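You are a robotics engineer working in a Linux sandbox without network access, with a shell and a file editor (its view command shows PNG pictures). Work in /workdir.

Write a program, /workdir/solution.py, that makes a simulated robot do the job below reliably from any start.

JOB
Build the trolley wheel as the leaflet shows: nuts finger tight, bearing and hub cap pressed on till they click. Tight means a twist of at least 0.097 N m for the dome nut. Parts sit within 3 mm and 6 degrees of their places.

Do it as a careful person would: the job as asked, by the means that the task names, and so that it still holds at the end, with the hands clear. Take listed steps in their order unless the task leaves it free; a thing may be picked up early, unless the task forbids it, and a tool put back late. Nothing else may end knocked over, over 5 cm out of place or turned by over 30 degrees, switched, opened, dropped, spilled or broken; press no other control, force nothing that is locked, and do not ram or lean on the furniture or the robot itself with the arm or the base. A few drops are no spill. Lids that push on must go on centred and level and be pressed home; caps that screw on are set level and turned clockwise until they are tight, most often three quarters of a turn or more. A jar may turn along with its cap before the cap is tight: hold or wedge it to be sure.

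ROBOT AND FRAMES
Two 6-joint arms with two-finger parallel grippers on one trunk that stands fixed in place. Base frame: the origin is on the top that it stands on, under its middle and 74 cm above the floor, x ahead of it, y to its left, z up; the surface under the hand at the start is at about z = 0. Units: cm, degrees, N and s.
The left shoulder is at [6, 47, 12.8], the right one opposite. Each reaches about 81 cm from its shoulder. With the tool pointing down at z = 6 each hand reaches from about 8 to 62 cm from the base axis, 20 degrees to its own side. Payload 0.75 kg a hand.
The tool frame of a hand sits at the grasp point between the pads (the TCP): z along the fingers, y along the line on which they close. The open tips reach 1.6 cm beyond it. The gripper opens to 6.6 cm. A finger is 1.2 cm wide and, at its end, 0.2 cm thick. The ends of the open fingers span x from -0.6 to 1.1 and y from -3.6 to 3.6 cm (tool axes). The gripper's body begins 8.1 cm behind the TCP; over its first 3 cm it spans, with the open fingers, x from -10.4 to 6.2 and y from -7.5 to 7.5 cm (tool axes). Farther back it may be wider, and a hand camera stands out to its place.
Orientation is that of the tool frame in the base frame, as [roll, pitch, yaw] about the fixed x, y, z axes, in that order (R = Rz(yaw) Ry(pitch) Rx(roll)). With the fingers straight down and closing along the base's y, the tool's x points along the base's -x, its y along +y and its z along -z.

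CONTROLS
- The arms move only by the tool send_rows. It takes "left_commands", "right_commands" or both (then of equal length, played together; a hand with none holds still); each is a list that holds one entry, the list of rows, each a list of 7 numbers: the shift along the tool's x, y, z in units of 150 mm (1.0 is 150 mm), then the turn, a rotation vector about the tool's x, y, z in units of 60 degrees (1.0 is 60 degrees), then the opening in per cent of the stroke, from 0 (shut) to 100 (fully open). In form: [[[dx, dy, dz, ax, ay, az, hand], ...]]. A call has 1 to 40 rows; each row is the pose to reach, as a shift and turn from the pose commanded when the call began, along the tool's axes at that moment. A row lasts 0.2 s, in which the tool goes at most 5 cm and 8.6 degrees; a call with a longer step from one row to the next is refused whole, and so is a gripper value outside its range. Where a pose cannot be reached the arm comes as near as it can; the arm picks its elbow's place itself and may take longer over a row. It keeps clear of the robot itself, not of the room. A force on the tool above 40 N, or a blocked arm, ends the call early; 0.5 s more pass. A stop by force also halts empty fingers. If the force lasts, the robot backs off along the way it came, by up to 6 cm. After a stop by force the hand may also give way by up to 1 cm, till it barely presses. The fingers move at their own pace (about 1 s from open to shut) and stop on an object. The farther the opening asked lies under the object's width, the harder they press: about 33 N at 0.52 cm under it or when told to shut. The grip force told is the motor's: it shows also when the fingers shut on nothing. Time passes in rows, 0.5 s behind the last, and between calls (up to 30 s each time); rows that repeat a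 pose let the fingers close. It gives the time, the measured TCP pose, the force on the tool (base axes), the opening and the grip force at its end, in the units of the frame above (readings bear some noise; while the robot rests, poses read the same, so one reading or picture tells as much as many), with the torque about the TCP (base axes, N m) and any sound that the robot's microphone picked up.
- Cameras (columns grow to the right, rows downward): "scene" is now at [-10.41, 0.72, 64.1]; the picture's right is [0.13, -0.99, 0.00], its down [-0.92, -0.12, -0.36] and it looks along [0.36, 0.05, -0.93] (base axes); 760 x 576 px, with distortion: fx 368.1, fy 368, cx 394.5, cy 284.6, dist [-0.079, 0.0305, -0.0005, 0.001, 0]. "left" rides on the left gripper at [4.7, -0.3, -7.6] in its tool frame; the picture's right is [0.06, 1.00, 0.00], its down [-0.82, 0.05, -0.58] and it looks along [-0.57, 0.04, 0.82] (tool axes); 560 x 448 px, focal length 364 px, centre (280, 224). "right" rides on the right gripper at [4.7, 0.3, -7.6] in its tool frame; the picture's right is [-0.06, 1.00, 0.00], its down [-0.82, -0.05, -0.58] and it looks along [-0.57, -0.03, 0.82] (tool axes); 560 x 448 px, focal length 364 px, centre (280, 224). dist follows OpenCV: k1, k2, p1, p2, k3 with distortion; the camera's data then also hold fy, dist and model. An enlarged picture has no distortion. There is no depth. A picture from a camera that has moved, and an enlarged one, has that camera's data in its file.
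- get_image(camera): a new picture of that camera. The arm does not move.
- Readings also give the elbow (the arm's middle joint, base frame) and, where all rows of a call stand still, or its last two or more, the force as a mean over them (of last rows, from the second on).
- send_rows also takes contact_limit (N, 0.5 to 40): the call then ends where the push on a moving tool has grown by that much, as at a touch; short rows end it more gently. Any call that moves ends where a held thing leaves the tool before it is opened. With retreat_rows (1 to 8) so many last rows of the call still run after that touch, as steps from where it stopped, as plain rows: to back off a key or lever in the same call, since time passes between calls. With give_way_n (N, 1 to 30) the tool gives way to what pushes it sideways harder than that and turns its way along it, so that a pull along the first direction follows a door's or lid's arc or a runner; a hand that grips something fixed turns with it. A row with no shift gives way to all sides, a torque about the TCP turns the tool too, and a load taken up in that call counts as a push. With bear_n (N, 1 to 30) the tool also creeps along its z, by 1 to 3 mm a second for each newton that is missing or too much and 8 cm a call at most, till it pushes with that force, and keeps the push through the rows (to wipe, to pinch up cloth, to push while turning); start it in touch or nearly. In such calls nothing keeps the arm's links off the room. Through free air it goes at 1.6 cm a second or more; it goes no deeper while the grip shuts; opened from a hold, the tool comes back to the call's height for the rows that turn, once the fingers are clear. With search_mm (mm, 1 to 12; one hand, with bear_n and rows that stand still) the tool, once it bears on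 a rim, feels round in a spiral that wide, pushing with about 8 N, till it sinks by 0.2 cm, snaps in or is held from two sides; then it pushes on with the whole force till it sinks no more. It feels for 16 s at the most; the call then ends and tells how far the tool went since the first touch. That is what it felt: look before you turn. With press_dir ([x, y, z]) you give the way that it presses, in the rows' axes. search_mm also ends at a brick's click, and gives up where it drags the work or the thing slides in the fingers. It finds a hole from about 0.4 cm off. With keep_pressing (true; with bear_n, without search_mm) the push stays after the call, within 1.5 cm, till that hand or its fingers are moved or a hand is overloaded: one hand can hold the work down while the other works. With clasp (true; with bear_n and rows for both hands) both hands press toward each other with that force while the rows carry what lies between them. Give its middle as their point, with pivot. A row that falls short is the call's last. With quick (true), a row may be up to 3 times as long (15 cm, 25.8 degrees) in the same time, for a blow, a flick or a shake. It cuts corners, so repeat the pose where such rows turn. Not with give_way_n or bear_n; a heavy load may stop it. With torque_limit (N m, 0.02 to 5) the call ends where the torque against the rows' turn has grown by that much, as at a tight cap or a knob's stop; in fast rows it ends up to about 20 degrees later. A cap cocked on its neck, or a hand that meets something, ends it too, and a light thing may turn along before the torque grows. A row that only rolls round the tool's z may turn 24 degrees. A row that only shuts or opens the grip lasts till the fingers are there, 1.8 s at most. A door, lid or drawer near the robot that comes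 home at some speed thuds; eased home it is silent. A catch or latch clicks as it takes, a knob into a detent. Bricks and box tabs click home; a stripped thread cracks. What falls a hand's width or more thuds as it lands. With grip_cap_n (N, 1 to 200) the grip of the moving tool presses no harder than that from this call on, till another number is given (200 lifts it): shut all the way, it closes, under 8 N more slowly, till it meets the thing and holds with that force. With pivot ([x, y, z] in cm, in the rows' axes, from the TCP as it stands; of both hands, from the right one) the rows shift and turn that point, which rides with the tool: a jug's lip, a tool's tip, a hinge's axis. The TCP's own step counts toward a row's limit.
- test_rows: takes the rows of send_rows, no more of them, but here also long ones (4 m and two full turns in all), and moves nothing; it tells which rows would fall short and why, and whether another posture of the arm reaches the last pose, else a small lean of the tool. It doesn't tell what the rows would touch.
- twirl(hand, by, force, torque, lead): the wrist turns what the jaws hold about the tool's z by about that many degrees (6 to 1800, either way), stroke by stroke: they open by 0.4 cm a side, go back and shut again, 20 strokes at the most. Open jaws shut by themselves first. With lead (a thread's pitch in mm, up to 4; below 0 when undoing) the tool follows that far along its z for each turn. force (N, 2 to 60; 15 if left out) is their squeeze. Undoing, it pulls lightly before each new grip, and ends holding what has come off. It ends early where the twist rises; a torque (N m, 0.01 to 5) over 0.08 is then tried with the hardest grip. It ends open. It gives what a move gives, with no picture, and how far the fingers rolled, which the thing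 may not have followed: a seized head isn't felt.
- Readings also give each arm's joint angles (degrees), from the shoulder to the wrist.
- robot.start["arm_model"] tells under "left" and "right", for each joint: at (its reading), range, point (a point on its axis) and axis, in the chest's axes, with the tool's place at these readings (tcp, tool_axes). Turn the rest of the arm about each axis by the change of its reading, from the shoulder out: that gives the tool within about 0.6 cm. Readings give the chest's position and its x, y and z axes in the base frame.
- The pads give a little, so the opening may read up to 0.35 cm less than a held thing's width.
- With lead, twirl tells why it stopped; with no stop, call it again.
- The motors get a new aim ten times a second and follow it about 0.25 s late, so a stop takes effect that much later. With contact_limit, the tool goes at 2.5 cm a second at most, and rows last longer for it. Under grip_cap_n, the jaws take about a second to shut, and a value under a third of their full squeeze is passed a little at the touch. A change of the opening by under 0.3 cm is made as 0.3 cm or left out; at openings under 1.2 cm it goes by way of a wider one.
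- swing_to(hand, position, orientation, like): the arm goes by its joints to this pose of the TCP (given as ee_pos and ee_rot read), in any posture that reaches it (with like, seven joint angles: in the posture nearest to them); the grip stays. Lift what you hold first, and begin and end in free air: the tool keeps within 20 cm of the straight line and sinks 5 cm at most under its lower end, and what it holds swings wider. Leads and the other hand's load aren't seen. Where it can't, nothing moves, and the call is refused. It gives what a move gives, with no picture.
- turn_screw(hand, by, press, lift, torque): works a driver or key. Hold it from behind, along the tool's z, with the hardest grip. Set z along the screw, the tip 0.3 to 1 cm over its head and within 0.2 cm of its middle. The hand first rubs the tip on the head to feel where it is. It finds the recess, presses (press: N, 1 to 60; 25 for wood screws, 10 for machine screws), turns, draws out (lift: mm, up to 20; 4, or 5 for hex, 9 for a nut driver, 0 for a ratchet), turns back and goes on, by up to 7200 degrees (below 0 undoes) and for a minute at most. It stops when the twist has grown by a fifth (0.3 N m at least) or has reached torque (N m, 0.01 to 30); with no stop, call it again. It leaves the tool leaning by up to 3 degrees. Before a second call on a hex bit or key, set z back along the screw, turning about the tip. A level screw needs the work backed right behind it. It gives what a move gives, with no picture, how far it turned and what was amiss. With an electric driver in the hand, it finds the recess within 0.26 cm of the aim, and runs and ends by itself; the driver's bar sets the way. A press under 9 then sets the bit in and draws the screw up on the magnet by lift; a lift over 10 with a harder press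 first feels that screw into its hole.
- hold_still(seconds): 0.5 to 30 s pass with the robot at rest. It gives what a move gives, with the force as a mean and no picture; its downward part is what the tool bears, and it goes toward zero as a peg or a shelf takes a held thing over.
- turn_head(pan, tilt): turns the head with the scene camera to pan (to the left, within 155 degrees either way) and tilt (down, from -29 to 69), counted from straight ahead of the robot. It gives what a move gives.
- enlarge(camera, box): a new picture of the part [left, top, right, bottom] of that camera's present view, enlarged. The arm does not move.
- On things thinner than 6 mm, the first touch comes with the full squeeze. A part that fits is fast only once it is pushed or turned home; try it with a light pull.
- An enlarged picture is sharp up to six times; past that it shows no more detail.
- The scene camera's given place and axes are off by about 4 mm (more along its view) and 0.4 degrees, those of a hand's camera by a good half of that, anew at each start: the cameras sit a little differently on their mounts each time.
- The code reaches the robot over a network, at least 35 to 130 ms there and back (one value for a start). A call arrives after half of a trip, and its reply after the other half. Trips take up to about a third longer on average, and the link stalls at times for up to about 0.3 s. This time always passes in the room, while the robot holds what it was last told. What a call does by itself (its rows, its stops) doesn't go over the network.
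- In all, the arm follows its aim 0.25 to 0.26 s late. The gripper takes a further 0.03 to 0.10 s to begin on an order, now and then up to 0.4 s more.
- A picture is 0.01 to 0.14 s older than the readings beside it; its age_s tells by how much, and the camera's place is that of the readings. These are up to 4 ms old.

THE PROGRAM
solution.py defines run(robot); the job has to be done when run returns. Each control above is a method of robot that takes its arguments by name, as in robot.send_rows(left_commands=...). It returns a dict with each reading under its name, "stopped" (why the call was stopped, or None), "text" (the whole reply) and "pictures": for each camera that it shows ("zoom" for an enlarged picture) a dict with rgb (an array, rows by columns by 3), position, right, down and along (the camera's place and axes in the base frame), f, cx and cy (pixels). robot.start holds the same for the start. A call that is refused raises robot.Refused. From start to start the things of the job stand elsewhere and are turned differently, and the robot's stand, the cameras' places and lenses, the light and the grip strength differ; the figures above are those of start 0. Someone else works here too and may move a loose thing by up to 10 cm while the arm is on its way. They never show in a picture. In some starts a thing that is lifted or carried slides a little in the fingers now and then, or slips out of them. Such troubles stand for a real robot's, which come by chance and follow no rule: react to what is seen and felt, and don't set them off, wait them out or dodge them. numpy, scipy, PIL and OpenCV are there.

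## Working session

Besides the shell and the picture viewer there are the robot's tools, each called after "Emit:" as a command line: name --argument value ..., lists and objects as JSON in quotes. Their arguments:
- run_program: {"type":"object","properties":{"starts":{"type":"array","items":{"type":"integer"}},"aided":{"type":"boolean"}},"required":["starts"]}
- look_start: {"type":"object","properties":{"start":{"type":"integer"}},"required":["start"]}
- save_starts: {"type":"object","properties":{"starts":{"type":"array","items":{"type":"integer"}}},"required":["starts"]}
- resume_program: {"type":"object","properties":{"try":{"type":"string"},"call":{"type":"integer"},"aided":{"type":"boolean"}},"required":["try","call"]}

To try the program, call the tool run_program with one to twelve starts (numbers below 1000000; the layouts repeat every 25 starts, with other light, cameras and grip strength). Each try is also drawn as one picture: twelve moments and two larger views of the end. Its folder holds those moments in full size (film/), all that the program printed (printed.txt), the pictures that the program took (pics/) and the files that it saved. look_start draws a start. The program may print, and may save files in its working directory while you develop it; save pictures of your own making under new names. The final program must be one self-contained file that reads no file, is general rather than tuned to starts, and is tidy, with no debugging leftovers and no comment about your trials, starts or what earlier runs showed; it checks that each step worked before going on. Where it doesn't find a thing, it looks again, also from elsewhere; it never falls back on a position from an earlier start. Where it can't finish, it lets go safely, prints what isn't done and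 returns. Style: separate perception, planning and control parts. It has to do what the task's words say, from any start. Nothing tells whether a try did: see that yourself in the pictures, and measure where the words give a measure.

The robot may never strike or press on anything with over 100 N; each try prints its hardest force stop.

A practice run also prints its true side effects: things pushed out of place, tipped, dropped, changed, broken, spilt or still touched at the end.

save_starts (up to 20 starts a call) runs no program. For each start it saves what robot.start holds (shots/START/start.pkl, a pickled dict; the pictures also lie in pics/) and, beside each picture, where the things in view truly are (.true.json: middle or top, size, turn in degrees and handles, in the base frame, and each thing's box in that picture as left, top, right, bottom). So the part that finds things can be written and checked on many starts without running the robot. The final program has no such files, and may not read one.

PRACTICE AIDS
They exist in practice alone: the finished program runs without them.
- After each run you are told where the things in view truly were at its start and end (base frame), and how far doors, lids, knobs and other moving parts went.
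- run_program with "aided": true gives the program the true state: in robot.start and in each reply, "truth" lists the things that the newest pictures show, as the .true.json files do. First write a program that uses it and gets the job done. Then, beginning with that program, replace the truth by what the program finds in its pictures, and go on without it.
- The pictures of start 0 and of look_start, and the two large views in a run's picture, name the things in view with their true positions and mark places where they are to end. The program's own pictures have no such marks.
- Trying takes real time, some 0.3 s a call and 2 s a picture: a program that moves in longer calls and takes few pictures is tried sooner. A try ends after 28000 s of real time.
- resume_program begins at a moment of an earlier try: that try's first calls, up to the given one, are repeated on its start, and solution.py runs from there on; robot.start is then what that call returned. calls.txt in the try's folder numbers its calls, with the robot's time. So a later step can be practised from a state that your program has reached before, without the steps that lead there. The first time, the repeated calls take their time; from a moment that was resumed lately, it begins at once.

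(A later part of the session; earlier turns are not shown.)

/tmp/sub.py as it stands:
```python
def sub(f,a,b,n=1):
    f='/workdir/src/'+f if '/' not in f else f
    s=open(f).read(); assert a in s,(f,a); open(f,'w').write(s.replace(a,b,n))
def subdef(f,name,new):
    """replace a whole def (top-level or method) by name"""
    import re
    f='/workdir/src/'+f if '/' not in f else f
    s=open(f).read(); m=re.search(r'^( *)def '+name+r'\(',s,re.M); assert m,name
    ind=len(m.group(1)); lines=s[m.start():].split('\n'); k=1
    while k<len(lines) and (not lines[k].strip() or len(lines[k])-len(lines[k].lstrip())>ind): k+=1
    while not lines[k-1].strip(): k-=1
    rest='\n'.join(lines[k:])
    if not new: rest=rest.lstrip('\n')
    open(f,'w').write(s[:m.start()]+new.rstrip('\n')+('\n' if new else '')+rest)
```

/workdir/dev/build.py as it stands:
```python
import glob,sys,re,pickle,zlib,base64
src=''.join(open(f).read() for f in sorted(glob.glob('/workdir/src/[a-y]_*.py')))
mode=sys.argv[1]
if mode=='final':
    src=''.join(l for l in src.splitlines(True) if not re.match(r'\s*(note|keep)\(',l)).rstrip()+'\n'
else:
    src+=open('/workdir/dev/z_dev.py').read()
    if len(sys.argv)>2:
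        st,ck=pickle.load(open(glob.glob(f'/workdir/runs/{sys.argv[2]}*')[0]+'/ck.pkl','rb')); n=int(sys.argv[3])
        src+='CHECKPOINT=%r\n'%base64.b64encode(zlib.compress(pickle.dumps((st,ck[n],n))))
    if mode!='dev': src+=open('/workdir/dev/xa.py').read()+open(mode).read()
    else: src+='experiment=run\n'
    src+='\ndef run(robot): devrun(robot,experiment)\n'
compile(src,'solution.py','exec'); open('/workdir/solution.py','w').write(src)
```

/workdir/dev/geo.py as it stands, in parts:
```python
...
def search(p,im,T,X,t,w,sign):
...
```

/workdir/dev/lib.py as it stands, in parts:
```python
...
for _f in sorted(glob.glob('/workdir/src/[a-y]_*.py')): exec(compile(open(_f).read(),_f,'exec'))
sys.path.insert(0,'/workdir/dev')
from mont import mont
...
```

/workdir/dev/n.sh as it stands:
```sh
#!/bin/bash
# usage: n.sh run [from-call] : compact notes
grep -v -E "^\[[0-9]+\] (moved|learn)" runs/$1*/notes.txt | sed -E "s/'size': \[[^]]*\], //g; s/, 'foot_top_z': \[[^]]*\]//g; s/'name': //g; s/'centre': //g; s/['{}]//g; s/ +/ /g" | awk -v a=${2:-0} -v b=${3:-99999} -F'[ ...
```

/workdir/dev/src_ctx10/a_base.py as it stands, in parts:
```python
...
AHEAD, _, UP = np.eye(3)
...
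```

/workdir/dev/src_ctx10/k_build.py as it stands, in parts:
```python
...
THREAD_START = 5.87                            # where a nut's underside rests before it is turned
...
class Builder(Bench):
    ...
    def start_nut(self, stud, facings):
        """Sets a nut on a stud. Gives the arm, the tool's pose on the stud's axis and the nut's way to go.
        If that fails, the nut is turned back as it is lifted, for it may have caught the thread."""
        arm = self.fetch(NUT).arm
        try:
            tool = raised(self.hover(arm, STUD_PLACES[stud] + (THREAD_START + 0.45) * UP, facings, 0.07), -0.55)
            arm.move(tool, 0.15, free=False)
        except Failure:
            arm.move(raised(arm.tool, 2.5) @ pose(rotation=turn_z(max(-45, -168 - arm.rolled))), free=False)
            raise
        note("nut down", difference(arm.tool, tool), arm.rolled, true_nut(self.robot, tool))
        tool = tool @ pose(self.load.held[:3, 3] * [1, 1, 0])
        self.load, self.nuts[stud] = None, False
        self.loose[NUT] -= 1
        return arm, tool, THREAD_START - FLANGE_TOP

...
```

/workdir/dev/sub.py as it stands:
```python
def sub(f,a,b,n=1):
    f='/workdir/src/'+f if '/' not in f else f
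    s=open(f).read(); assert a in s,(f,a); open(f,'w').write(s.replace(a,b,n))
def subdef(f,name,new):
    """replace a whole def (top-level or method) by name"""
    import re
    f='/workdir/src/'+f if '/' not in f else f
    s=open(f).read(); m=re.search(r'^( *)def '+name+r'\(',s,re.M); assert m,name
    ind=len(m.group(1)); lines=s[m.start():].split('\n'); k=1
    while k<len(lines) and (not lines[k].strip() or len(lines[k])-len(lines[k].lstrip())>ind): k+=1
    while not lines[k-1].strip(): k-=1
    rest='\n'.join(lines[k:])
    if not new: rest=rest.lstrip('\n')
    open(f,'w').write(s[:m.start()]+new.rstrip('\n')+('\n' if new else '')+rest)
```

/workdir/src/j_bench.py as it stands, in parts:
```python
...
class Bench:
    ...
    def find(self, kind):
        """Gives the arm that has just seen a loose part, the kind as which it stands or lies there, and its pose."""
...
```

Emit:
run_program --starts '[307,310,311,313,314,316,317,318,320,321,322,323]' --aided true

```text
start 307: the program ran to its end; ended at 1012 s after 705 calls; force stops 0; side effects: none; picture: runs/056_start307/film.png
truly, at the start (base frame, cm): studded rim half middle [18.9, 0.5, 3.0], turned -46.0 degrees; trolley tyre middle [17.3, 24.8, 2.5], turned -79.0 degrees; outer rim half middle [25.4, -20.1, 2.0], turned -40.0 degrees; spacer tube middle [28.2, -35.0, 3.4], turned -98.0 degrees; dome nut middle [7.5, -22.0, 0.9], turned -66.0 degrees; dome nut middle [10.8, -11.7, 0.9], turned -82.0 degrees; dome nut middle [14.4, -24.3, 0.9], turned -90.0 degrees; dome nut middle [0.0, -23.6, 0.9], turned -66.0 degrees; wheel bearing middle [12.1, -17.1, 0.4], turned -72.0 degrees; hub cap middle [4.6, -28.7, 0.7], turned -104.0 degrees; leaflet middle [43.5,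 11.7, 13.3], turned -82.0 degrees; peg block middle [28.2, -35.0, 1.2], turned -98.0 degrees
truly, at the end (base frame, cm): studded rim half middle [19.0, 0.3, 3.0], turned -51.0 degrees; trolley tyre middle [18.9, 0.3, 2.6], turned -129.0 degrees; outer rim half middle [19.0, 0.3, 4.6], turned -51.0 degrees; spacer tube middle [19.0, 0.3, 3.3], turned -59.0 degrees; dome nut middle [16.5, 3.3, 6.1], turned 43.0 degrees; dome nut middle [21.4, -2.8, 6.1], turned 13.0 degrees; dome nut middle [22.0, 2.7, 6.1], turned 10.0 degrees; dome nut middle [15.9, -2.2, 6.1], turned 120.0 degrees; wheel bearing middle [19.0, 0.3, 6.2], turned -66.0 degrees; hub cap middle [19.0, 0.3, 6.2], turned -113.0 degrees; peg block middle [28.3, -35.1, 1.2], turned -98.0 degrees; leaflet middle [43.5, 11.7, 13.3], turned -82.0 degrees
The wheel is built.

start 310: the program ran to its end; ended at 1235 s after 882 calls; force stops 1, the hardest at 40 N; side effects: none; picture: runs/056_start310/film.png
truly, at the start (base frame, cm): studded rim half middle [17.5, -3.8, 3.0], turned -35.0 degrees; trolley tyre middle [13.3, 22.3, 2.5], turned -73.0 degrees; outer rim half middle [23.1, -22.6, 2.0], turned -33.0 degrees; spacer tube middle [31.3, -36.8, 3.4], turned -96.0 degrees; dome nut middle [10.8, -18.3, 0.9], turned -106.0 degrees; dome nut middle [0.7, -15.2, 0.9], turned -94.0 degrees; dome nut middle [2.5, -19.2, 0.9], turned -100.0 degrees; dome nut middle [7.4, -25.2, 0.9], turned -106.0 degrees; wheel bearing middle [3.4, -7.3, 0.4], turned -106.0 degrees; hub cap middle [10.8, -32.6, 0.7], turned -84.0 degrees; peg block middle [31.3, -36.8, 1.2], turned -96.0 degrees; leaflet middle [44.6, 10.8, 13.3], turned -72.0 degrees
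truly, at the end (base frame, cm): studded rim half middle [17.6, -4.8, 3.0], turned -38.0 degrees; trolley tyre middle [17.6, -4.8, 2.6], turned -100.0 degrees; outer rim half middle [17.6, -4.8, 4.6], turned -38.0 degrees; spacer tube middle [17.6, -4.9, 3.3], turned -94.0 degrees; dome nut middle [14.5, -2.4, 6.1], turned 100.0 degrees; dome nut middle [20.0, -1.8, 6.1], turned 22.0 degrees; dome nut middle [15.2, -7.9, 6.1], turned 38.0 degrees; dome nut middle [20.6, -7.2, 6.1], turned 5.0 degrees; wheel bearing middle [17.6, -4.8, 6.2], turned -113.0 degrees; hub cap middle [17.6, -4.8, 6.2], turned -58.0 degrees; peg block middle [31.3, -36.8, 1.2], turned -96.0 degrees; leaflet middle [44.6, 10.8, 13.3], turned -72.0 degrees
The wheel is built.

start 311: the program ran to its end; ended at 1101 s after 778 calls; force stops 0; side effects: none; picture: runs/056_start311/film.png
truly, at the start (base frame, cm): studded rim half middle [15.5, 1.5, 3.0], turned 117.0 degrees; trolley tyre middle [5.0, -22.8, 2.5], turned 74.0 degrees; outer rim half middle [5.4, 21.5, 2.0], turned 130.0 degrees; spacer tube middle [-5.0, 34.6, 3.4], turned 89.0 degrees; dome nut middle [23.9, 16.3, 0.9], turned 96.0 degrees; dome nut middle [27.1, 21.1, 0.9], turned 86.0 degrees; dome nut middle [32.4, 26.2, 0.9], turned 85.0 degrees; dome nut middle [28.4, 30.7, 0.9], turned 92.0 degrees; wheel bearing middle [19.0, 18.4, 0.4], turned 81.0 degrees; hub cap middle [20.2, 30.1, 0.7], turned 73.0 degrees
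truly, at the end (base frame, cm): studded rim half middle [16.5, 2.1, 3.0], turned 112.0 degrees; trolley tyre middle [16.5, 2.0, 2.6], turned 65.0 degrees; outer rim half middle [16.5, 2.0, 4.6], turned 112.0 degrees; spacer tube middle [16.5, 2.1, 3.3], turned -3.0 degrees; dome nut middle [18.0, -1.6, 6.1], turned -111.0 degrees; dome nut middle [15.1, 5.7, 6.1], turned 173.0 degrees; dome nut middle [12.9, 0.6, 6.1], turned 160.0 degrees; dome nut middle [20.2, 3.5, 6.1], turned -20.0 degrees; wheel bearing middle [16.5, 2.0, 6.2], turned 33.0 degrees; hub cap middle [16.5, 2.0, 6.2], turned 13.0 degrees; peg block middle [-5.0, 34.7, 1.2], turned 89.0 degrees
The wheel is built.

start 313: the program ran to its end; ended at 1131 s after 776 calls; force stops 0; side effects: none; picture: runs/056_start313/film.png
truly, at the start (base frame, cm): studded rim half middle [21.4, -3.0, 3.0], turned -77.0 degrees; trolley tyre middle [16.9, 27.3, 2.5], turned -120.0 degrees; outer rim half middle [28.4, -20.0, 2.0], turned -49.0 degrees; spacer tube middle [36.7, -34.4, 3.4], turned -101.0 degrees; dome nut middle [8.8, -9.9, 0.9], turned -90.0 degrees; dome nut middle [-0.7, -19.7, 0.9], turned -127.0 degrees; dome nut middle [16.8, -31.8, 0.9], turned -63.0 degrees; dome nut middle [11.0, -35.8, 0.9], turned -116.0 degrees; wheel bearing middle [15.3, -20.2, 0.4], turned -125.0 degrees; hub cap middle [9.0, -20.4, 0.7], turned -121.0 degrees; leaflet middle [51.0, 0.9, 13.3], turned -90.0 degrees; peg block middle [36.7, -34.4, 1.2], turned -101.0 degrees
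truly, at the end (base frame, cm): studded rim half middle [21.1, -4.1, 3.0], turned -78.0 degrees; trolley tyre middle [21.1, -4.1, 2.6], turned -111.0 degrees; outer rim half middle [21.1, -4.0, 4.6], turned -77.0 degrees; spacer tube middle [21.1, -4.1, 3.3], turned -3.0 degrees; dome nut middle [22.0, -7.9, 6.1], turned 76.0 degrees; dome nut middle [20.3, -0.3, 6.1], turned -32.0 degrees; dome nut middle [24.9, -3.3, 6.1], turned 28.0 degrees; dome nut middle [17.3, -4.9, 6.1], turned 117.0 degrees; wheel bearing middle [21.1, -4.0, 6.2], turned -137.0 degrees; hub cap middle [21.1, -4.0, 6.2], turned -144.0 degrees; peg block middle [36.6, -34.4, 1.2], turned -101.0 degrees
The wheel is built.

start 314: the program ran to its end; ended at 1427 s after 979 calls; force stops 0; side effects: none; picture: runs/056_start314/film.png
truly, at the start (base frame, cm): studded rim half middle [13.1, 0.0, 3.0], turned -8.0 degrees; trolley tyre middle [14.4, 23.5, 2.5], turned -98.0 degrees; outer rim half middle [22.2, -15.6, 2.0], turned -80.0 degrees; spacer tube middle [26.4, -34.1, 3.4], turned -78.0 degrees; dome nut middle [1.3, -6.9, 0.9], turned -99.0 degrees; dome nut middle [-2.2, -19.0, 0.9], turned -102.0 degrees; dome nut middle [6.5, -30.8, 0.9], turned -78.0 degrees; dome nut middle [8.5, -35.8, 0.9], turned -87.0 degrees; wheel bearing middle [8.5, -20.2, 0.4], turned -56.0 degrees; hub cap middle [11.2, -28.7, 0.7], turned -83.0 degrees; peg block middle [26.4, -34.1, 1.2], turned -78.0 degrees; leaflet middle [46.0, -6.4, 13.3], turned -88.0 degrees
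truly, at the end (base frame, cm): studded rim half middle [16.4, 1.1, 3.0], turned -11.0 degrees; trolley tyre middle [16.4, 1.1, 2.6], turned -102.0 degrees; outer rim half middle [16.4, 1.1, 4.6], turned -101.0 degrees; spacer tube middle [16.4, 1.1, 3.3], turned 6.0 degrees; dome nut middle [15.6, -2.8, 6.1], turned -11.0 degrees; dome nut middle [17.2, 4.9, 6.1], turned 17.0 degrees; dome nut middle [12.6, 1.8, 6.1], turned 56.0 degrees; dome nut middle [20.2, 0.3, 6.1], turned 18.0 degrees; wheel bearing middle [16.4, 1.1, 6.2], turned -8.0 degrees; hub cap middle [16.4, 1.1, 6.2], turned -36.0 degrees; peg block middle [26.4, -34.1, 1.2], turned -78.0 degrees
The wheel is built.

start 316: the program ran to its end; ended at 1010 s after 703 calls; force stops 0; side effects: none; picture: runs/056_start316/film.png
truly, at the start (base frame, cm): studded rim half middle [17.6, 0.1, 3.0], turned -55.0 degrees; trolley tyre middle [10.1, 23.1, 2.5], turned -107.0 degrees; outer rim half middle [23.2, -21.3, 2.0], turned -46.0 degrees; spacer tube middle [21.2, -37.5, 3.4], turned -98.0 degrees; dome nut middle [-0.3, -11.8, 0.9], turned -87.0 degrees; dome nut middle [4.0, -17.8, 0.9], turned -108.0 degrees; dome nut middle [4.3, -27.3, 0.9], turned -79.0 degrees; dome nut middle [-0.5, -19.1, 0.9], turned -76.0 degrees; wheel bearing middle [8.5, -16.8, 0.4], turned -106.0 degrees; hub cap middle [10.2, -25.7, 0.7], turned -63.0 degrees; peg block middle [21.2, -37.5, 1.2], turned -98.0 degrees; leaflet middle [48.1, 9.9, 13.3], turned -82.0 degrees
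truly, at the end (base frame, cm): studded rim half middle [18.4, -1.5, 3.0], turned -58.0 degrees; trolley tyre middle [18.4, -1.5, 2.6], turned -152.0 degrees; outer rim half middle [18.4, -1.4, 4.6], turned -58.0 degrees; spacer tube middle [18.4, -1.4, 3.3], turned -63.0 degrees; dome nut middle [20.4, -4.8, 6.1], turned 77.0 degrees; dome nut middle [16.3, 1.9, 6.1], turned 84.0 degrees; dome nut middle [21.7, 0.6, 6.1], turned -13.0 degrees; dome nut middle [15.1, -3.5, 6.1], turned 126.0 degrees; wheel bearing middle [18.4, -1.4, 6.2], turned -117.0 degrees; hub cap middle [18.4, -1.4, 6.2], turned -67.0 degrees; peg block middle [21.2, -37.5, 1.2], turned -98.0 degrees; leaflet middle [48.1, 9.9, 13.3], turned -82.0 degrees
The wheel is built.

start 317: the program ran to its end; ended at 1069 s after 750 calls; force stops 0; side effects: none; picture: runs/056_start317/film.png
truly, at the start (base frame, cm): studded rim half middle [22.4, -1.2, 3.0], turned -68.0 degrees; trolley tyre middle [20.9, 27.1, 2.5], turned -56.0 degrees; outer rim half middle [32.3, -21.6, 2.0], turned -77.0 degrees; spacer tube middle [26.2, -33.5, 3.4], turned -68.0 degrees; dome nut middle [4.7, -5.5, 0.9], turned -75.0 degrees; dome nut middle [16.4, -27.1, 0.9], turned -110.0 degrees; dome nut middle [-0.6, -21.3, 0.9], turned -99.0 degrees; dome nut middle [9.0, -18.0, 0.9], turned -120.0 degrees; wheel bearing middle [12.5, -12.2, 0.4], turned -66.0 degrees; hub cap middle [18.7, -19.5, 0.7], turned -128.0 degrees; peg block middle [26.2, -33.5, 1.2], turned -68.0 degrees; leaflet middle [50.7, 10.5, 13.3], turned -91.0 degrees
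truly, at the end (base frame, cm): studded rim half middle [22.3, -1.8, 3.0], turned -70.0 degrees; trolley tyre middle [22.4, -1.8, 2.6], turned -48.0 degrees; outer rim half middle [22.3, -1.7, 4.6], turned -70.0 degrees; spacer tube middle [22.3, -1.7, 3.3], turned -35.0 degrees; dome nut middle [23.6, -5.4, 6.1], turned 19.0 degrees; dome nut middle [26.0, -0.4, 6.1], turned 19.0 degrees; dome nut middle [18.6, -3.1, 6.1], turned 127.0 degrees; dome nut middle [21.0, 1.9, 6.1], turned 37.0 degrees; wheel bearing middle [22.3, -1.7, 6.2], turned -79.0 degrees; hub cap middle [22.3, -1.7, 6.2], turned -128.0 degrees; peg block middle [26.2, -33.5, 1.2], turned -68.0 degrees; leaflet middle [50.7, 10.5, 13.3], turned -91.0 degrees
The wheel is built.

start 318: the program ran to its end; ended at 1247 s after 838 calls; force stops 0; side effects: none; picture: runs/056_start318/film.png
truly, at the start (base frame, cm): studded rim half middle [21.0, 1.2, 3.0], turned -69.0 degrees; trolley tyre middle [26.3, 25.8, 2.5], turned -92.0 degrees; outer rim half middle [25.3, -19.1, 2.0], turned -65.0 degrees; spacer tube middle [19.2, -34.9, 3.4], turned -114.0 degrees; dome nut middle [7.4, -11.5, 0.9], turned -108.0 degrees; dome nut middle [3.1, -21.1, 0.9], turned -98.0 degrees; dome nut middle [8.9, -23.6, 0.9], turned -122.0 degrees; dome nut middle [-1.3, -27.0, 0.9], turned -56.0 degrees; wheel bearing middle [8.8, -19.6, 0.4], turned -77.0 degrees; hub cap middle [10.1, -30.9, 0.7], turned -110.0 degrees; peg block middle [19.2, -34.9, 1.2], turned -114.0 degrees
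truly, at the end (base frame, cm): studded rim half middle [20.9, 0.5, 3.0], turned -70.0 degrees; trolley tyre middle [20.9, 0.6, 2.6], turned -130.0 degrees; outer rim half middle [20.8, 0.6, 4.6], turned -70.0 degrees; spacer tube middle [20.9, 0.6, 3.3], turned -93.0 degrees; dome nut middle [22.2, -3.1, 6.1], turned 21.0 degrees; dome nut middle [19.5, 4.2, 6.1], turned 152.0 degrees; dome nut middle [17.2, -0.8, 6.1], turned 129.0 degrees; dome nut middle [24.5, 1.9, 6.1], turned 21.0 degrees; wheel bearing middle [20.8, 0.6, 6.2], turned 179.0 degrees; hub cap middle [20.8, 0.6, 6.2], turned -119.0 degrees; peg block middle [19.2, -34.9, 1.2], turned -114.0 degrees
The wheel is built.

start 320: the program ran to its end; ended at 1156 s after 924 calls; force stops 0; side effects: none; picture: runs/056_start320/film.png
truly, at the start (base frame, cm): studded rim half middle [20.2, -4.1, 3.0], turned -62.0 degrees; trolley tyre middle [20.4, 23.5, 2.5], turned -58.0 degrees; outer rim half middle [23.6, -22.4, 2.0], turned -50.0 degrees; spacer tube middle [20.0, -39.0, 3.4], turned -74.0 degrees; dome nut middle [6.2, -11.0, 0.9], turned -64.0 degrees; dome nut middle [0.7, -10.2, 0.9], turned -67.0 degrees; dome nut middle [7.4, -19.7, 0.9], turned -97.0 degrees; dome nut middle [12.4, -37.0, 0.9], turned -73.0 degrees; wheel bearing middle [11.2, -21.0, 0.4], turned -95.0 degrees; hub cap middle [10.1, -31.0, 0.7], turned -79.0 degrees; peg block middle [20.0, -39.0, 1.2], turned -74.0 degrees
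truly, at the end (base frame, cm): studded rim half middle [20.2, -4.6, 3.0], turned -62.0 degrees; trolley tyre middle [20.3, -4.6, 2.6], turned -16.0 degrees; outer rim half middle [20.3, -4.6, 4.6], turned -62.0 degrees; spacer tube middle [20.3, -4.6, 3.3], turned -32.0 degrees; dome nut middle [16.8, -6.4, 6.1], turned -118.0 degrees; dome nut middle [18.4, -1.2, 6.1], turned -45.0 degrees; dome nut middle [23.7, -2.8, 6.1], turned 16.0 degrees; dome nut middle [22.0, -8.0, 6.1], turned -3.0 degrees; wheel bearing middle [20.3, -4.6, 6.2], turned -102.0 degrees; hub cap middle [20.3, -4.6, 6.2], turned -82.0 degrees; peg block middle [19.9, -39.1, 1.2], turned -74.0 degrees
The wheel is built.

start 321: the program ran to its end; ended at 974 s after 682 calls; force stops 0; side effects: none; picture: runs/056_start321/film.png
truly, at the start (base frame, cm): studded rim half middle [18.4, -4.2, 3.0], turned -67.0 degrees; trolley tyre middle [18.9, 21.8, 2.5], turned -96.0 degrees; outer rim half middle [24.9, -21.7, 2.0], turned -40.0 degrees; spacer tube middle [28.7, -36.5, 3.4], turned -126.0 degrees; dome nut middle [4.2, -13.8, 0.9], turned -60.0 degrees; dome nut middle [-0.9, -13.3, 0.9], turned -76.0 degrees; dome nut middle [12.4, -24.2, 0.9], turned -68.0 degrees; dome nut middle [2.9, -27.0, 0.9], turned -80.0 degrees; wheel bearing middle [8.4, -17.4, 0.4], turned -110.0 degrees; hub cap middle [7.4, -26.5, 0.7], turned -85.0 degrees; peg block middle [28.7, -36.5, 1.2], turned -126.0 degrees; leaflet middle [51.7, 6.4, 13.3], turned -87.0 degrees
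truly, at the end (base frame, cm): studded rim half middle [17.9, -4.8, 3.0], turned -68.0 degrees; trolley tyre middle [17.9, -4.8, 2.6], turned -75.0 degrees; outer rim half middle [17.9, -4.8, 4.6], turned 22.0 degrees; spacer tube middle [17.9, -4.8, 3.3], turned -46.0 degrees; dome nut middle [16.4, -1.2, 6.1], turned 131.0 degrees; dome nut middle [19.4, -8.5, 6.1], turned 86.0 degrees; dome nut middle [21.5, -3.4, 6.1], turned 85.0 degrees; dome nut middle [14.3, -6.3, 6.1], turned 102.0 degrees; wheel bearing middle [17.9, -4.8, 6.2], turned -129.0 degrees; hub cap middle [17.9, -4.8, 6.2], turned -105.0 degrees; peg block middle [28.7, -36.5, 1.2], turned -126.0 degrees
The wheel is built.

start 322: the program ran to its end; ended at 983 s after 702 calls; force stops 0; side effects: none; picture: runs/056_start322/film.png
truly, at the start (base frame, cm): studded rim half middle [18.7, 3.1, 3.0], turned -64.0 degrees; trolley tyre middle [14.5, 26.3, 2.5], turned -68.0 degrees; outer rim half middle [27.8, -15.2, 2.0], turned -53.0 degrees; spacer tube middle [31.3, -28.8, 3.4], turned -97.0 degrees; dome nut middle [12.4, -15.3, 0.9], turned -74.0 degrees; dome nut middle [13.3, -8.8, 0.9], turned -80.0 degrees; dome nut middle [1.8, -13.1, 0.9], turned -100.0 degrees; dome nut middle [6.9, -18.6, 0.9], turned -62.0 degrees; wheel bearing middle [11.9, -23.3, 0.4], turned -128.0 degrees; hub cap middle [7.8, -31.3, 0.7], turned -126.0 degrees; peg block middle [31.3, -28.8, 1.2], turned -97.0 degrees
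truly, at the end (base frame, cm): studded rim half middle [18.4, 2.7, 3.0], turned -69.0 degrees; trolley tyre middle [18.5, 2.7, 2.6], turned -132.0 degrees; outer rim half middle [18.5, 2.7, 4.6], turned -69.0 degrees; spacer tube middle [18.5, 2.8, 3.3], turned -92.0 degrees; dome nut middle [14.8, 1.3, 6.1], turned 38.0 degrees; dome nut middle [17.0, 6.4, 6.1], turned 98.0 degrees; dome nut middle [19.9, -0.9, 6.1], turned -40.0 degrees; dome nut middle [22.1, 4.2, 6.1], turned 81.0 degrees; wheel bearing middle [18.5, 2.7, 6.2], turned -140.0 degrees; hub cap middle [18.5, 2.7, 6.2], turned -143.0 degrees; peg block middle [31.3, -28.8, 1.2], turned -97.0 degrees
The wheel is built.

start 323: the program ran to its end; ended at 978 s after 657 calls; force stops 0; side effects: none; picture: runs/056_start323/film.png
truly, at the start (base frame, cm): studded rim half middle [21.3, -2.0, 3.0], turned -9.0 degrees; trolley tyre middle [8.3, 20.7, 2.5], turned -88.0 degrees; outer rim half middle [25.6, -21.0, 2.0], turned -67.0 degrees; spacer tube middle [31.2, -34.9, 3.4], turned -90.0 degrees; dome nut middle [12.7, -21.9, 0.9], turned -100.0 degrees; dome nut middle [0.3, -19.0, 0.9], turned -60.0 degrees; dome nut middle [12.4, -17.2, 0.9], turned -94.0 degrees; dome nut middle [3.0, -24.5, 0.9], turned -78.0 degrees; wheel bearing middle [7.4, -12.2, 0.4], turned -88.0 degrees; hub cap middle [8.2, -30.1, 0.7], turned -107.0 degrees; peg block middle [31.2, -34.9, 1.2], turned -90.0 degrees; leaflet middle [48.4, -5.2, 13.3], turned -93.0 degrees
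truly, at the end (base frame, cm): studded rim half middle [21.2, -2.1, 3.0], turned -6.0 degrees; trolley tyre middle [21.2, -2.1, 2.6], turned -74.0 degrees; outer rim half middle [21.3, -2.1, 4.6], turned -6.0 degrees; spacer tube middle [21.2, -2.0, 3.3], turned -16.0 degrees; dome nut middle [25.1, -2.5, 6.1], turned -49.0 degrees; dome nut middle [20.8, -6.0, 6.1], turned -63.0 degrees; dome nut middle [21.6, 1.8, 6.1], turned 44.0 degrees; dome nut middle [17.3, -1.7, 6.1], turned 118.0 degrees; wheel bearing middle [21.3, -2.1, 6.2], turned -134.0 degrees; hub cap middle [21.3, -2.1, 6.2], turned -150.0 degrees; peg block middle [31.2, -34.9, 1.2], turned -90.0 degrees
The wheel is built.
```

```bash
cd /workdir; grep -H FAILURE runs/056_*/notes.txt | sed 's/runs.056_//; s/.notes.txt//' | cut -c1-150; cat runs/056_*/printed.txt | sort | uniq -c
```

```text
start310:[382] FAILURE the right arm was stopped: stopped in row 5 (right hand): the force on the tool passed its limit at 40 N (the readings are from
start310:[405] FAILURE the dome nut is no longer where it was
start311:[693] FAILURE the hub cap is no longer where it was
start314:[506] FAILURE the dome nut has slid in the fingers
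start318:[632] FAILURE the bearing lay cocked on the hub
start318:[699] FAILURE the bearing lay cocked on the hub
start320:[49] FAILURE the tyre is no longer where it was
     12 The wheel is built.
```

```bash
cd /workdir && W=200 dev/n.sh 056_start310 345 408 | grep -v chose | head -40; grep -E "^\[(37[5-9]|38[0-3])\] moved" runs/056_start310/notes.txt | cut -c1-150
```

```text
[345] locate lying dome nut 0.41 27 [ 1.35 -15.41 -0.04] -10.31 0.0
[346] locate dome nut 0.72 65 [ 1.03 -15.3 -0.1 ] 24.64 0.02
[349] locate dome nut 0.64 53 [ 0.98 -15.34 -0.07] 25.07 0.11
[363] grabbed dome nut [0.01 0. 1.8 ] 1.22
[367] locate held dome nut 0.35 9 [ 0.06 -0.01 0.03 0.01 0. 0. ]
[368] locate wheel 0.93 149 [17.88 -3.86 0.02] -38.0 0.09
[376] refine 0.86 89 [ 0.12 -0.04 -0.02 -0.02 -0.07 -0.2 ]
[377] locate held dome nut 0.46 12 [ 0.07 0.03 0.04 -0.01 0. -0. ]
[377] hover miss [-0.1 -0.06 -0.03] [ 0.35 -0.04 -0.11] (true, array([0.2 , 0.13, 7. ]), 0)
[381] TEXT send_rows [stopped in row 5 (right hand): the force on the tool passed its limit at 40 N (the readings are from after the stop); the commanded pose is now the measured one]
[381] force [-1.3, -5.5, -3.2] [[ 0.27 -1.36 -0.84 -0.07 1.45 -0.02]
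[382] FAILURE the right arm was stopped: stopped in row 5 (right hand): the force on the tool passed its limit at 40 N (the readings are from after the stop); the commanded pose is now the measured on
[401] locate lying dome nut 0.38 25 [ 28.07 -15.39 0.11] 106.95 0.0
[402] locate dome nut 0.84 69 [ 28.22 -15.59 -0.01] 55.11 0.07
[405] locate dome nut 0.0 0 [ 28.41 -15.35 0.22] 85.11 0.0
[405] FAILURE the dome nut is no longer where it was
[375] moved right [20.47 -0.8   8.16] [0.21 0.03 0.11] [ 0.09 -0.37  0.51 -0.12 -0.71  0.02] [-0.42  1.36  0.85 -0.24 -2.04 -0.24]
[378] moved right [19.95 -1.13  8.94] [-0.07 -0.1  -0.34] [ 0.21 -2.87  0.04  0.11 -0.08  0.33] [ 0.43 -1.5   0.19  0.06  0.98  0.52]
[379] moved right [20.12 -1.07  7.97] [-0.26 -0.18 -0.11] [-0.2  -0.01 -0.41 -0.06 -0.33 -0.36] [-0.4   0.8   0.37 -0.01 -1.7  -0.24]
[380] moved right [20.07 -0.96  9.37] [0.05 0.07 0.1 ] [ 0.19 -2.72 -0.4   0.07 -0.1   0.14] [ 0.18 -0.88 -1.12 -0.14  1.73  0.14]
[382] moved right [20.39 -0.68 11.59] [0.02 0.16 1.12] [ 0.01 -1.48 -0.37 -0.08  0.12  0.25] [  0.    -1.24  -2.85   0.     4.1  -44.98]
```

```bash
cd /workdir && cat > /tmp/st3.py <<'E'
import re,glob,numpy as np
np.set_printoptions(precision=2,suppress=True,linewidth=170)
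H={}; 
for f in sorted(glob.glob('runs/05[156]_*/notes.txt')):
    kind=None; last=None
    for l in open(f):
        m=re.search(r'grabbed (.*?) \[',l)
        if m: kind=m[1]
        m=re.search(r"hover miss \[(.*?)\] \[.*?\] \('true', array\(\[(.*?)\]\), (\d+)",l)
        if m:
            last=np.r_[np.array(m[1].split(),float),np.array(m[2].split(','),float),int(m[3])]; H.setdefault(kind,[]).append(last)
        if kind=='bearing' and re.search('set on',l): print(f[5:17],last,l[l.find('('):].strip().replace('array',''),end=' ')
        if kind=='bearing' and re.search('height bearing',l) and last is not None: print(l.split()[-1]); last=None
for k,v in H.items():
    v=np.array(v); print(k,len(v),'true z',np.percentile(v[:,5],[0,5,50,95,100]),'z+miss',np.percentile(v[:,5]+v[:,2],[0,5,50,95,100]),'xy err',np.percentile(np.linalg.norm(v[:,3:5]+v[:,:2],axis=1),[50,90,100]),'tilt',np.percentile(v[:,6],[50,90,100]))
E
python3 /tmp/st3.py
```

```text
051_start213 [ 0.02  0.    0.09  0.   -0.1   7.3   0.  ] ('true', ([0.1, 0. , 6.9]), 0) 12.1
051_start213 [ 0.    0.03  0.07  0.1  -0.1   7.3   0.  ] ('true', ([ 0.1, -0.1,  6.8]), 1) 0.3
051_start214 [-0.04 -0.06 -0.13  0.    0.    7.5   0.  ] ('true', ([0. , 0.1, 7. ]), 1) 0.47
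051_start215 [-0.06  0.02 -0.25  0.    0.    7.6   0.  ] ('true', ([0. , 0. , 6.9]), 0) 19.95
051_start215 [-0.01 -0.01  0.08  0.    0.1   7.3   0.  ] ('true', ([0. , 0.1, 6.7]), 3) 0.18
051_start216 [0.02 0.02 0.05 0.   0.   7.3  0.  ] ('true', ([0.1, 0.1, 6.9]), 0) 0.11
051_start217 [ 0.01  0.04  0.02  0.   -0.2   7.3   0.  ] ('true', ([ 0.1, -0.1,  6.9]), 0) 0.17
051_start218 [-0.01  0.03 -0.07  0.1  -0.1   7.4   0.  ] ('true', ([ 0.1, -0.1,  6.9]), 0) 0.14
051_start219 [ 0.02 -0.01 -0.06  0.    0.    7.4   0.  ] ('true', ([0.1, 0.1, 6.9]), 0) 0.38
051_start220 [-0.   -0.01  0.15  0.1   0.1   7.2   0.  ] ('true', ([0.1, 0.1, 6.7]), 0) 0.05
051_start221 [-0.    0.01  0.1   0.   -0.1   7.2   0.  ] ('true', ([ 0. , -0.1,  6.9]), 0) 15.85
051_start221 [ 0.04  0.04  0.39 -0.1  -0.1   6.9   0.  ] ('true', ([0. , 0. , 6.6]), 0) 0.36
051_start222 [ 0.    0.04  0.01 -0.1  -0.1   7.4   0.  ] ('true', ([ 0. , -0.2,  6.9]), 0) 13.29
051_start222 [ 0.05 -0.   -0.07 -0.1  -0.1   7.4   0.  ] ('true', ([ 0. , -0.1,  6.8]), 4) 0.04
051_start223 [-0.06 -0.03 -0.02  0.    0.    7.4   1.  ] ('true', ([0. , 0. , 6.9]), 0) 12.6
051_start223 [-0.09 -0.03  0.02  0.1   0.1   7.3   0.  ] ('true', ([0. , 0. , 6.8]), 1) 0.2
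055_start15/ [-0.02 -0.01 -0.13  0.    0.    7.5   0.  ] ('true', ([ 0. , -0.1,  6.9]), 0) 0.3
055_start19/ [-0.01  0.02  0.08  0.1   0.    7.3   0.  ] ('true', ([0. , 0. , 6.8]), 0) 0.29
055_start200 [-0.02 -0.03 -0.09  0.    0.1   7.4   0.  ] ('true', ([0.1, 0. , 6.9]), 0) 0.2
055_start203 [-0.03  0.06 -0.01  0.    0.    7.4   0.  ] ('true', ([0. , 0. , 6.9]), 0) 0.32
055_start212 [-0.02 -0.04 -0.11  0.    0.1   7.5   0.  ] ('true', ([0. , 0.1, 6.8]), 1) 0.15
055_start301 [ 0.02 -0.03  0.    0.    0.    7.3   0.  ] ('true', ([0. , 0. , 6.8]), 0) 0.17
055_start304 [-0.04 -0.   -0.03  0.    0.1   7.4   1.  ] ('true', ([0. , 0.1, 6.9]), 1) 0.23
055_start305 [ 0.   -0.01 -0.04  0.    0.1   7.4   0.  ] ('true', ([0. , 0. , 6.7]), 0) 0.59
055_start306 [ 0.01 -0.04 -0.03  0.1   0.    7.4   0.  ] ('true', ([ 0.1, -0.1,  6.9]), 0) 19.33
055_start306 [-0.02 -0.07 -0.02  0.1   0.    7.4   0.  ] ('true', ([0. , 0. , 6.8]), 1) 0.05
055_start308 [-0.06 -0.   -0.07  0.1   0.    7.4   0.  ] ('true', ([0. , 0. , 6.8]), 1) 0.16
055_start309 [-0.06 -0.04 -0.02  0.2   0.    7.4   1.  ] ('true', ([0.2, 0. , 6.8]), 0) 0.15
056_start307 [ 0.03  0.07  0.04 -0.1   0.    7.3   0.  ] ('true', ([0. , 0.1, 6.8]), 0) 0.31
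056_start310 [ 0.06 -0.01  0.04  0.1   0.    7.3   0.  ] ('true', ([0.1, 0. , 6.8]), 0) 0.09
056_start311 [ 0.04  0.05  0.06 -0.1  -0.1   7.3   0.  ] ('true', ([-0.1, -0.1,  6.9]), 0) 0.19
056_start313 [ 0.04  0.05  0.01 -0.1   0.    7.3   0.  ] ('true', ([0. , 0. , 6.7]), 2) 0.1
056_start314 [ 0.04  0.07 -0.01  0.    0.    7.4   0.  ] ('true', ([0. , 0. , 6.8]), 0) 0.18
056_start316 [-0.   -0.02 -0.05  0.1   0.    7.4   1.  ] ('true', ([0.1, 0. , 6.9]), 1) 0.13
056_start317 [-0.02  0.04 -0.04  0.1  -0.1   7.4   0.  ] ('true', ([0. , 0. , 6.8]), 0) 0.22
056_start318 [-0.06 -0.02 -0.12  0.1   0.    7.5   0.  ] ('true', ([0. , 0. , 6.8]), 4) 14.24
056_start318 [-0.02  0.03  0.05  0.1   0.    7.3   1.  ] ('true', ([0.1, 0. , 6.9]), 1) 15.03
056_start318 [ 0.02 -0.05  0.03 -0.1   0.1   7.3   1.  ] ('true', ([0. , 0. , 6.7]), 0) 0.08
056_start320 [ 0.05  0.01 -0.02  0.   -0.1   7.4   1.  ] ('true', ([ 0.1, -0.1,  6.9]), 0) 0.11
056_start321 [-0.01 -0.04 -0.01  0.    0.    7.4   1.  ] ('true', ([0. , 0. , 6.8]), 0) 0.17
056_start322 [-0.02 -0.03  0.02  0.    0.    7.3   0.  ] ('true', ([0. , 0.1, 6.9]), 0) 0.22
056_start323 [ 0.01 -0.01 -0.09 -0.1   0.    7.4   0.  ] ('true', ([0. , 0. , 6.8]), 0) 0.06
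dome nut 285 true z [6.7 7.  7.2 7.4 7.7] z+miss [6.74 7.   7.18 7.34 7.49] xy err [0.09 0.15 0.29] tilt [0. 1. 6.]
spacer tube 69 true z [8.3  8.4  8.5  8.66 8.7 ] z+miss [8.37 8.45 8.51 8.59 8.62] xy err [0.08 0.16 0.23] tilt [0. 1. 1.]
bearing 83 true z [6.9 7.2 7.4 7.5 7.6] z+miss [7.29 7.3  7.35 7.39 7.41] xy err [0.08 0.12 0.16] tilt [0. 1. 1.]
hub cap 40 true z [7.3 7.6 7.7 7.9 7.9] z+miss [7.6  7.61 7.65 7.72 7.74] xy err [0.06 0.11 0.15] tilt [0. 1. 1.]
```

```bash
cd /workdir && W=170 dev/n.sh 036_start209 600 660 | grep -v -E "chose|refine|locate wheel|locate held" | head -24; python3 - <<'E'
import sys; sys.path.insert(0,'/workdir/dev')
from sub import sub
sub('/workdir/src/k_build.py',"(THREAD_START + 0.45) * UP, facings, 0.07), -0.55)","(THREAD_START + 0.6) * UP, facings, 0.07), -0.7)")
E
```

```text
[604] height bearing 0.65 89 0.48 0.02 15.08
[604] (true, array([0.1, 0. , 6.6]), 15)
[611] hover miss [-0.04 0.03 -0.09] [ 0.07 -0.07 0.04] None
[614] taken off [ 0.03 0.03 0.04 -0. 0. -0. ] 2.46 (true, array([0. , 0. , 6.6]), 14)
[615] FAILURE the bearing lay cocked on the hub
[621] TEXT send_rows [stopped in row 13 (right hand): the held thing left the tool; the commanded pose is now the measured one]
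[621] force [0.1, -2.6, -1.0] [[ 4.09 22.04 -60.32 -0.18 50.49 -23.99]
[621] FAILURE the right arm was stopped: stopped in row 13 (right hand): the held thing left the tool; the commanded pose is now the measured one
[639] spotted hub cap 0.83 [ 10.42 -31.55 1.4 ]
[639] spotted bearing 0.75 [ 14.98 -20.8 0.8 ]
[643] locate bearing 0.87 118 [ 16.27 -20.29 -0.03] 0.0 0.0
[646] locate bearing 0.85 115 [ 16.25 -20.3 0.01] -0.0 0.01
[652] grabbed bearing [0.3 0. 1.97] 2.49
```

```bash
cd /workdir && python3 dev/build.py dev; df -h /workdir | tail -1
```

```text
/dev/vda        252G   13G   69G  16% /
```

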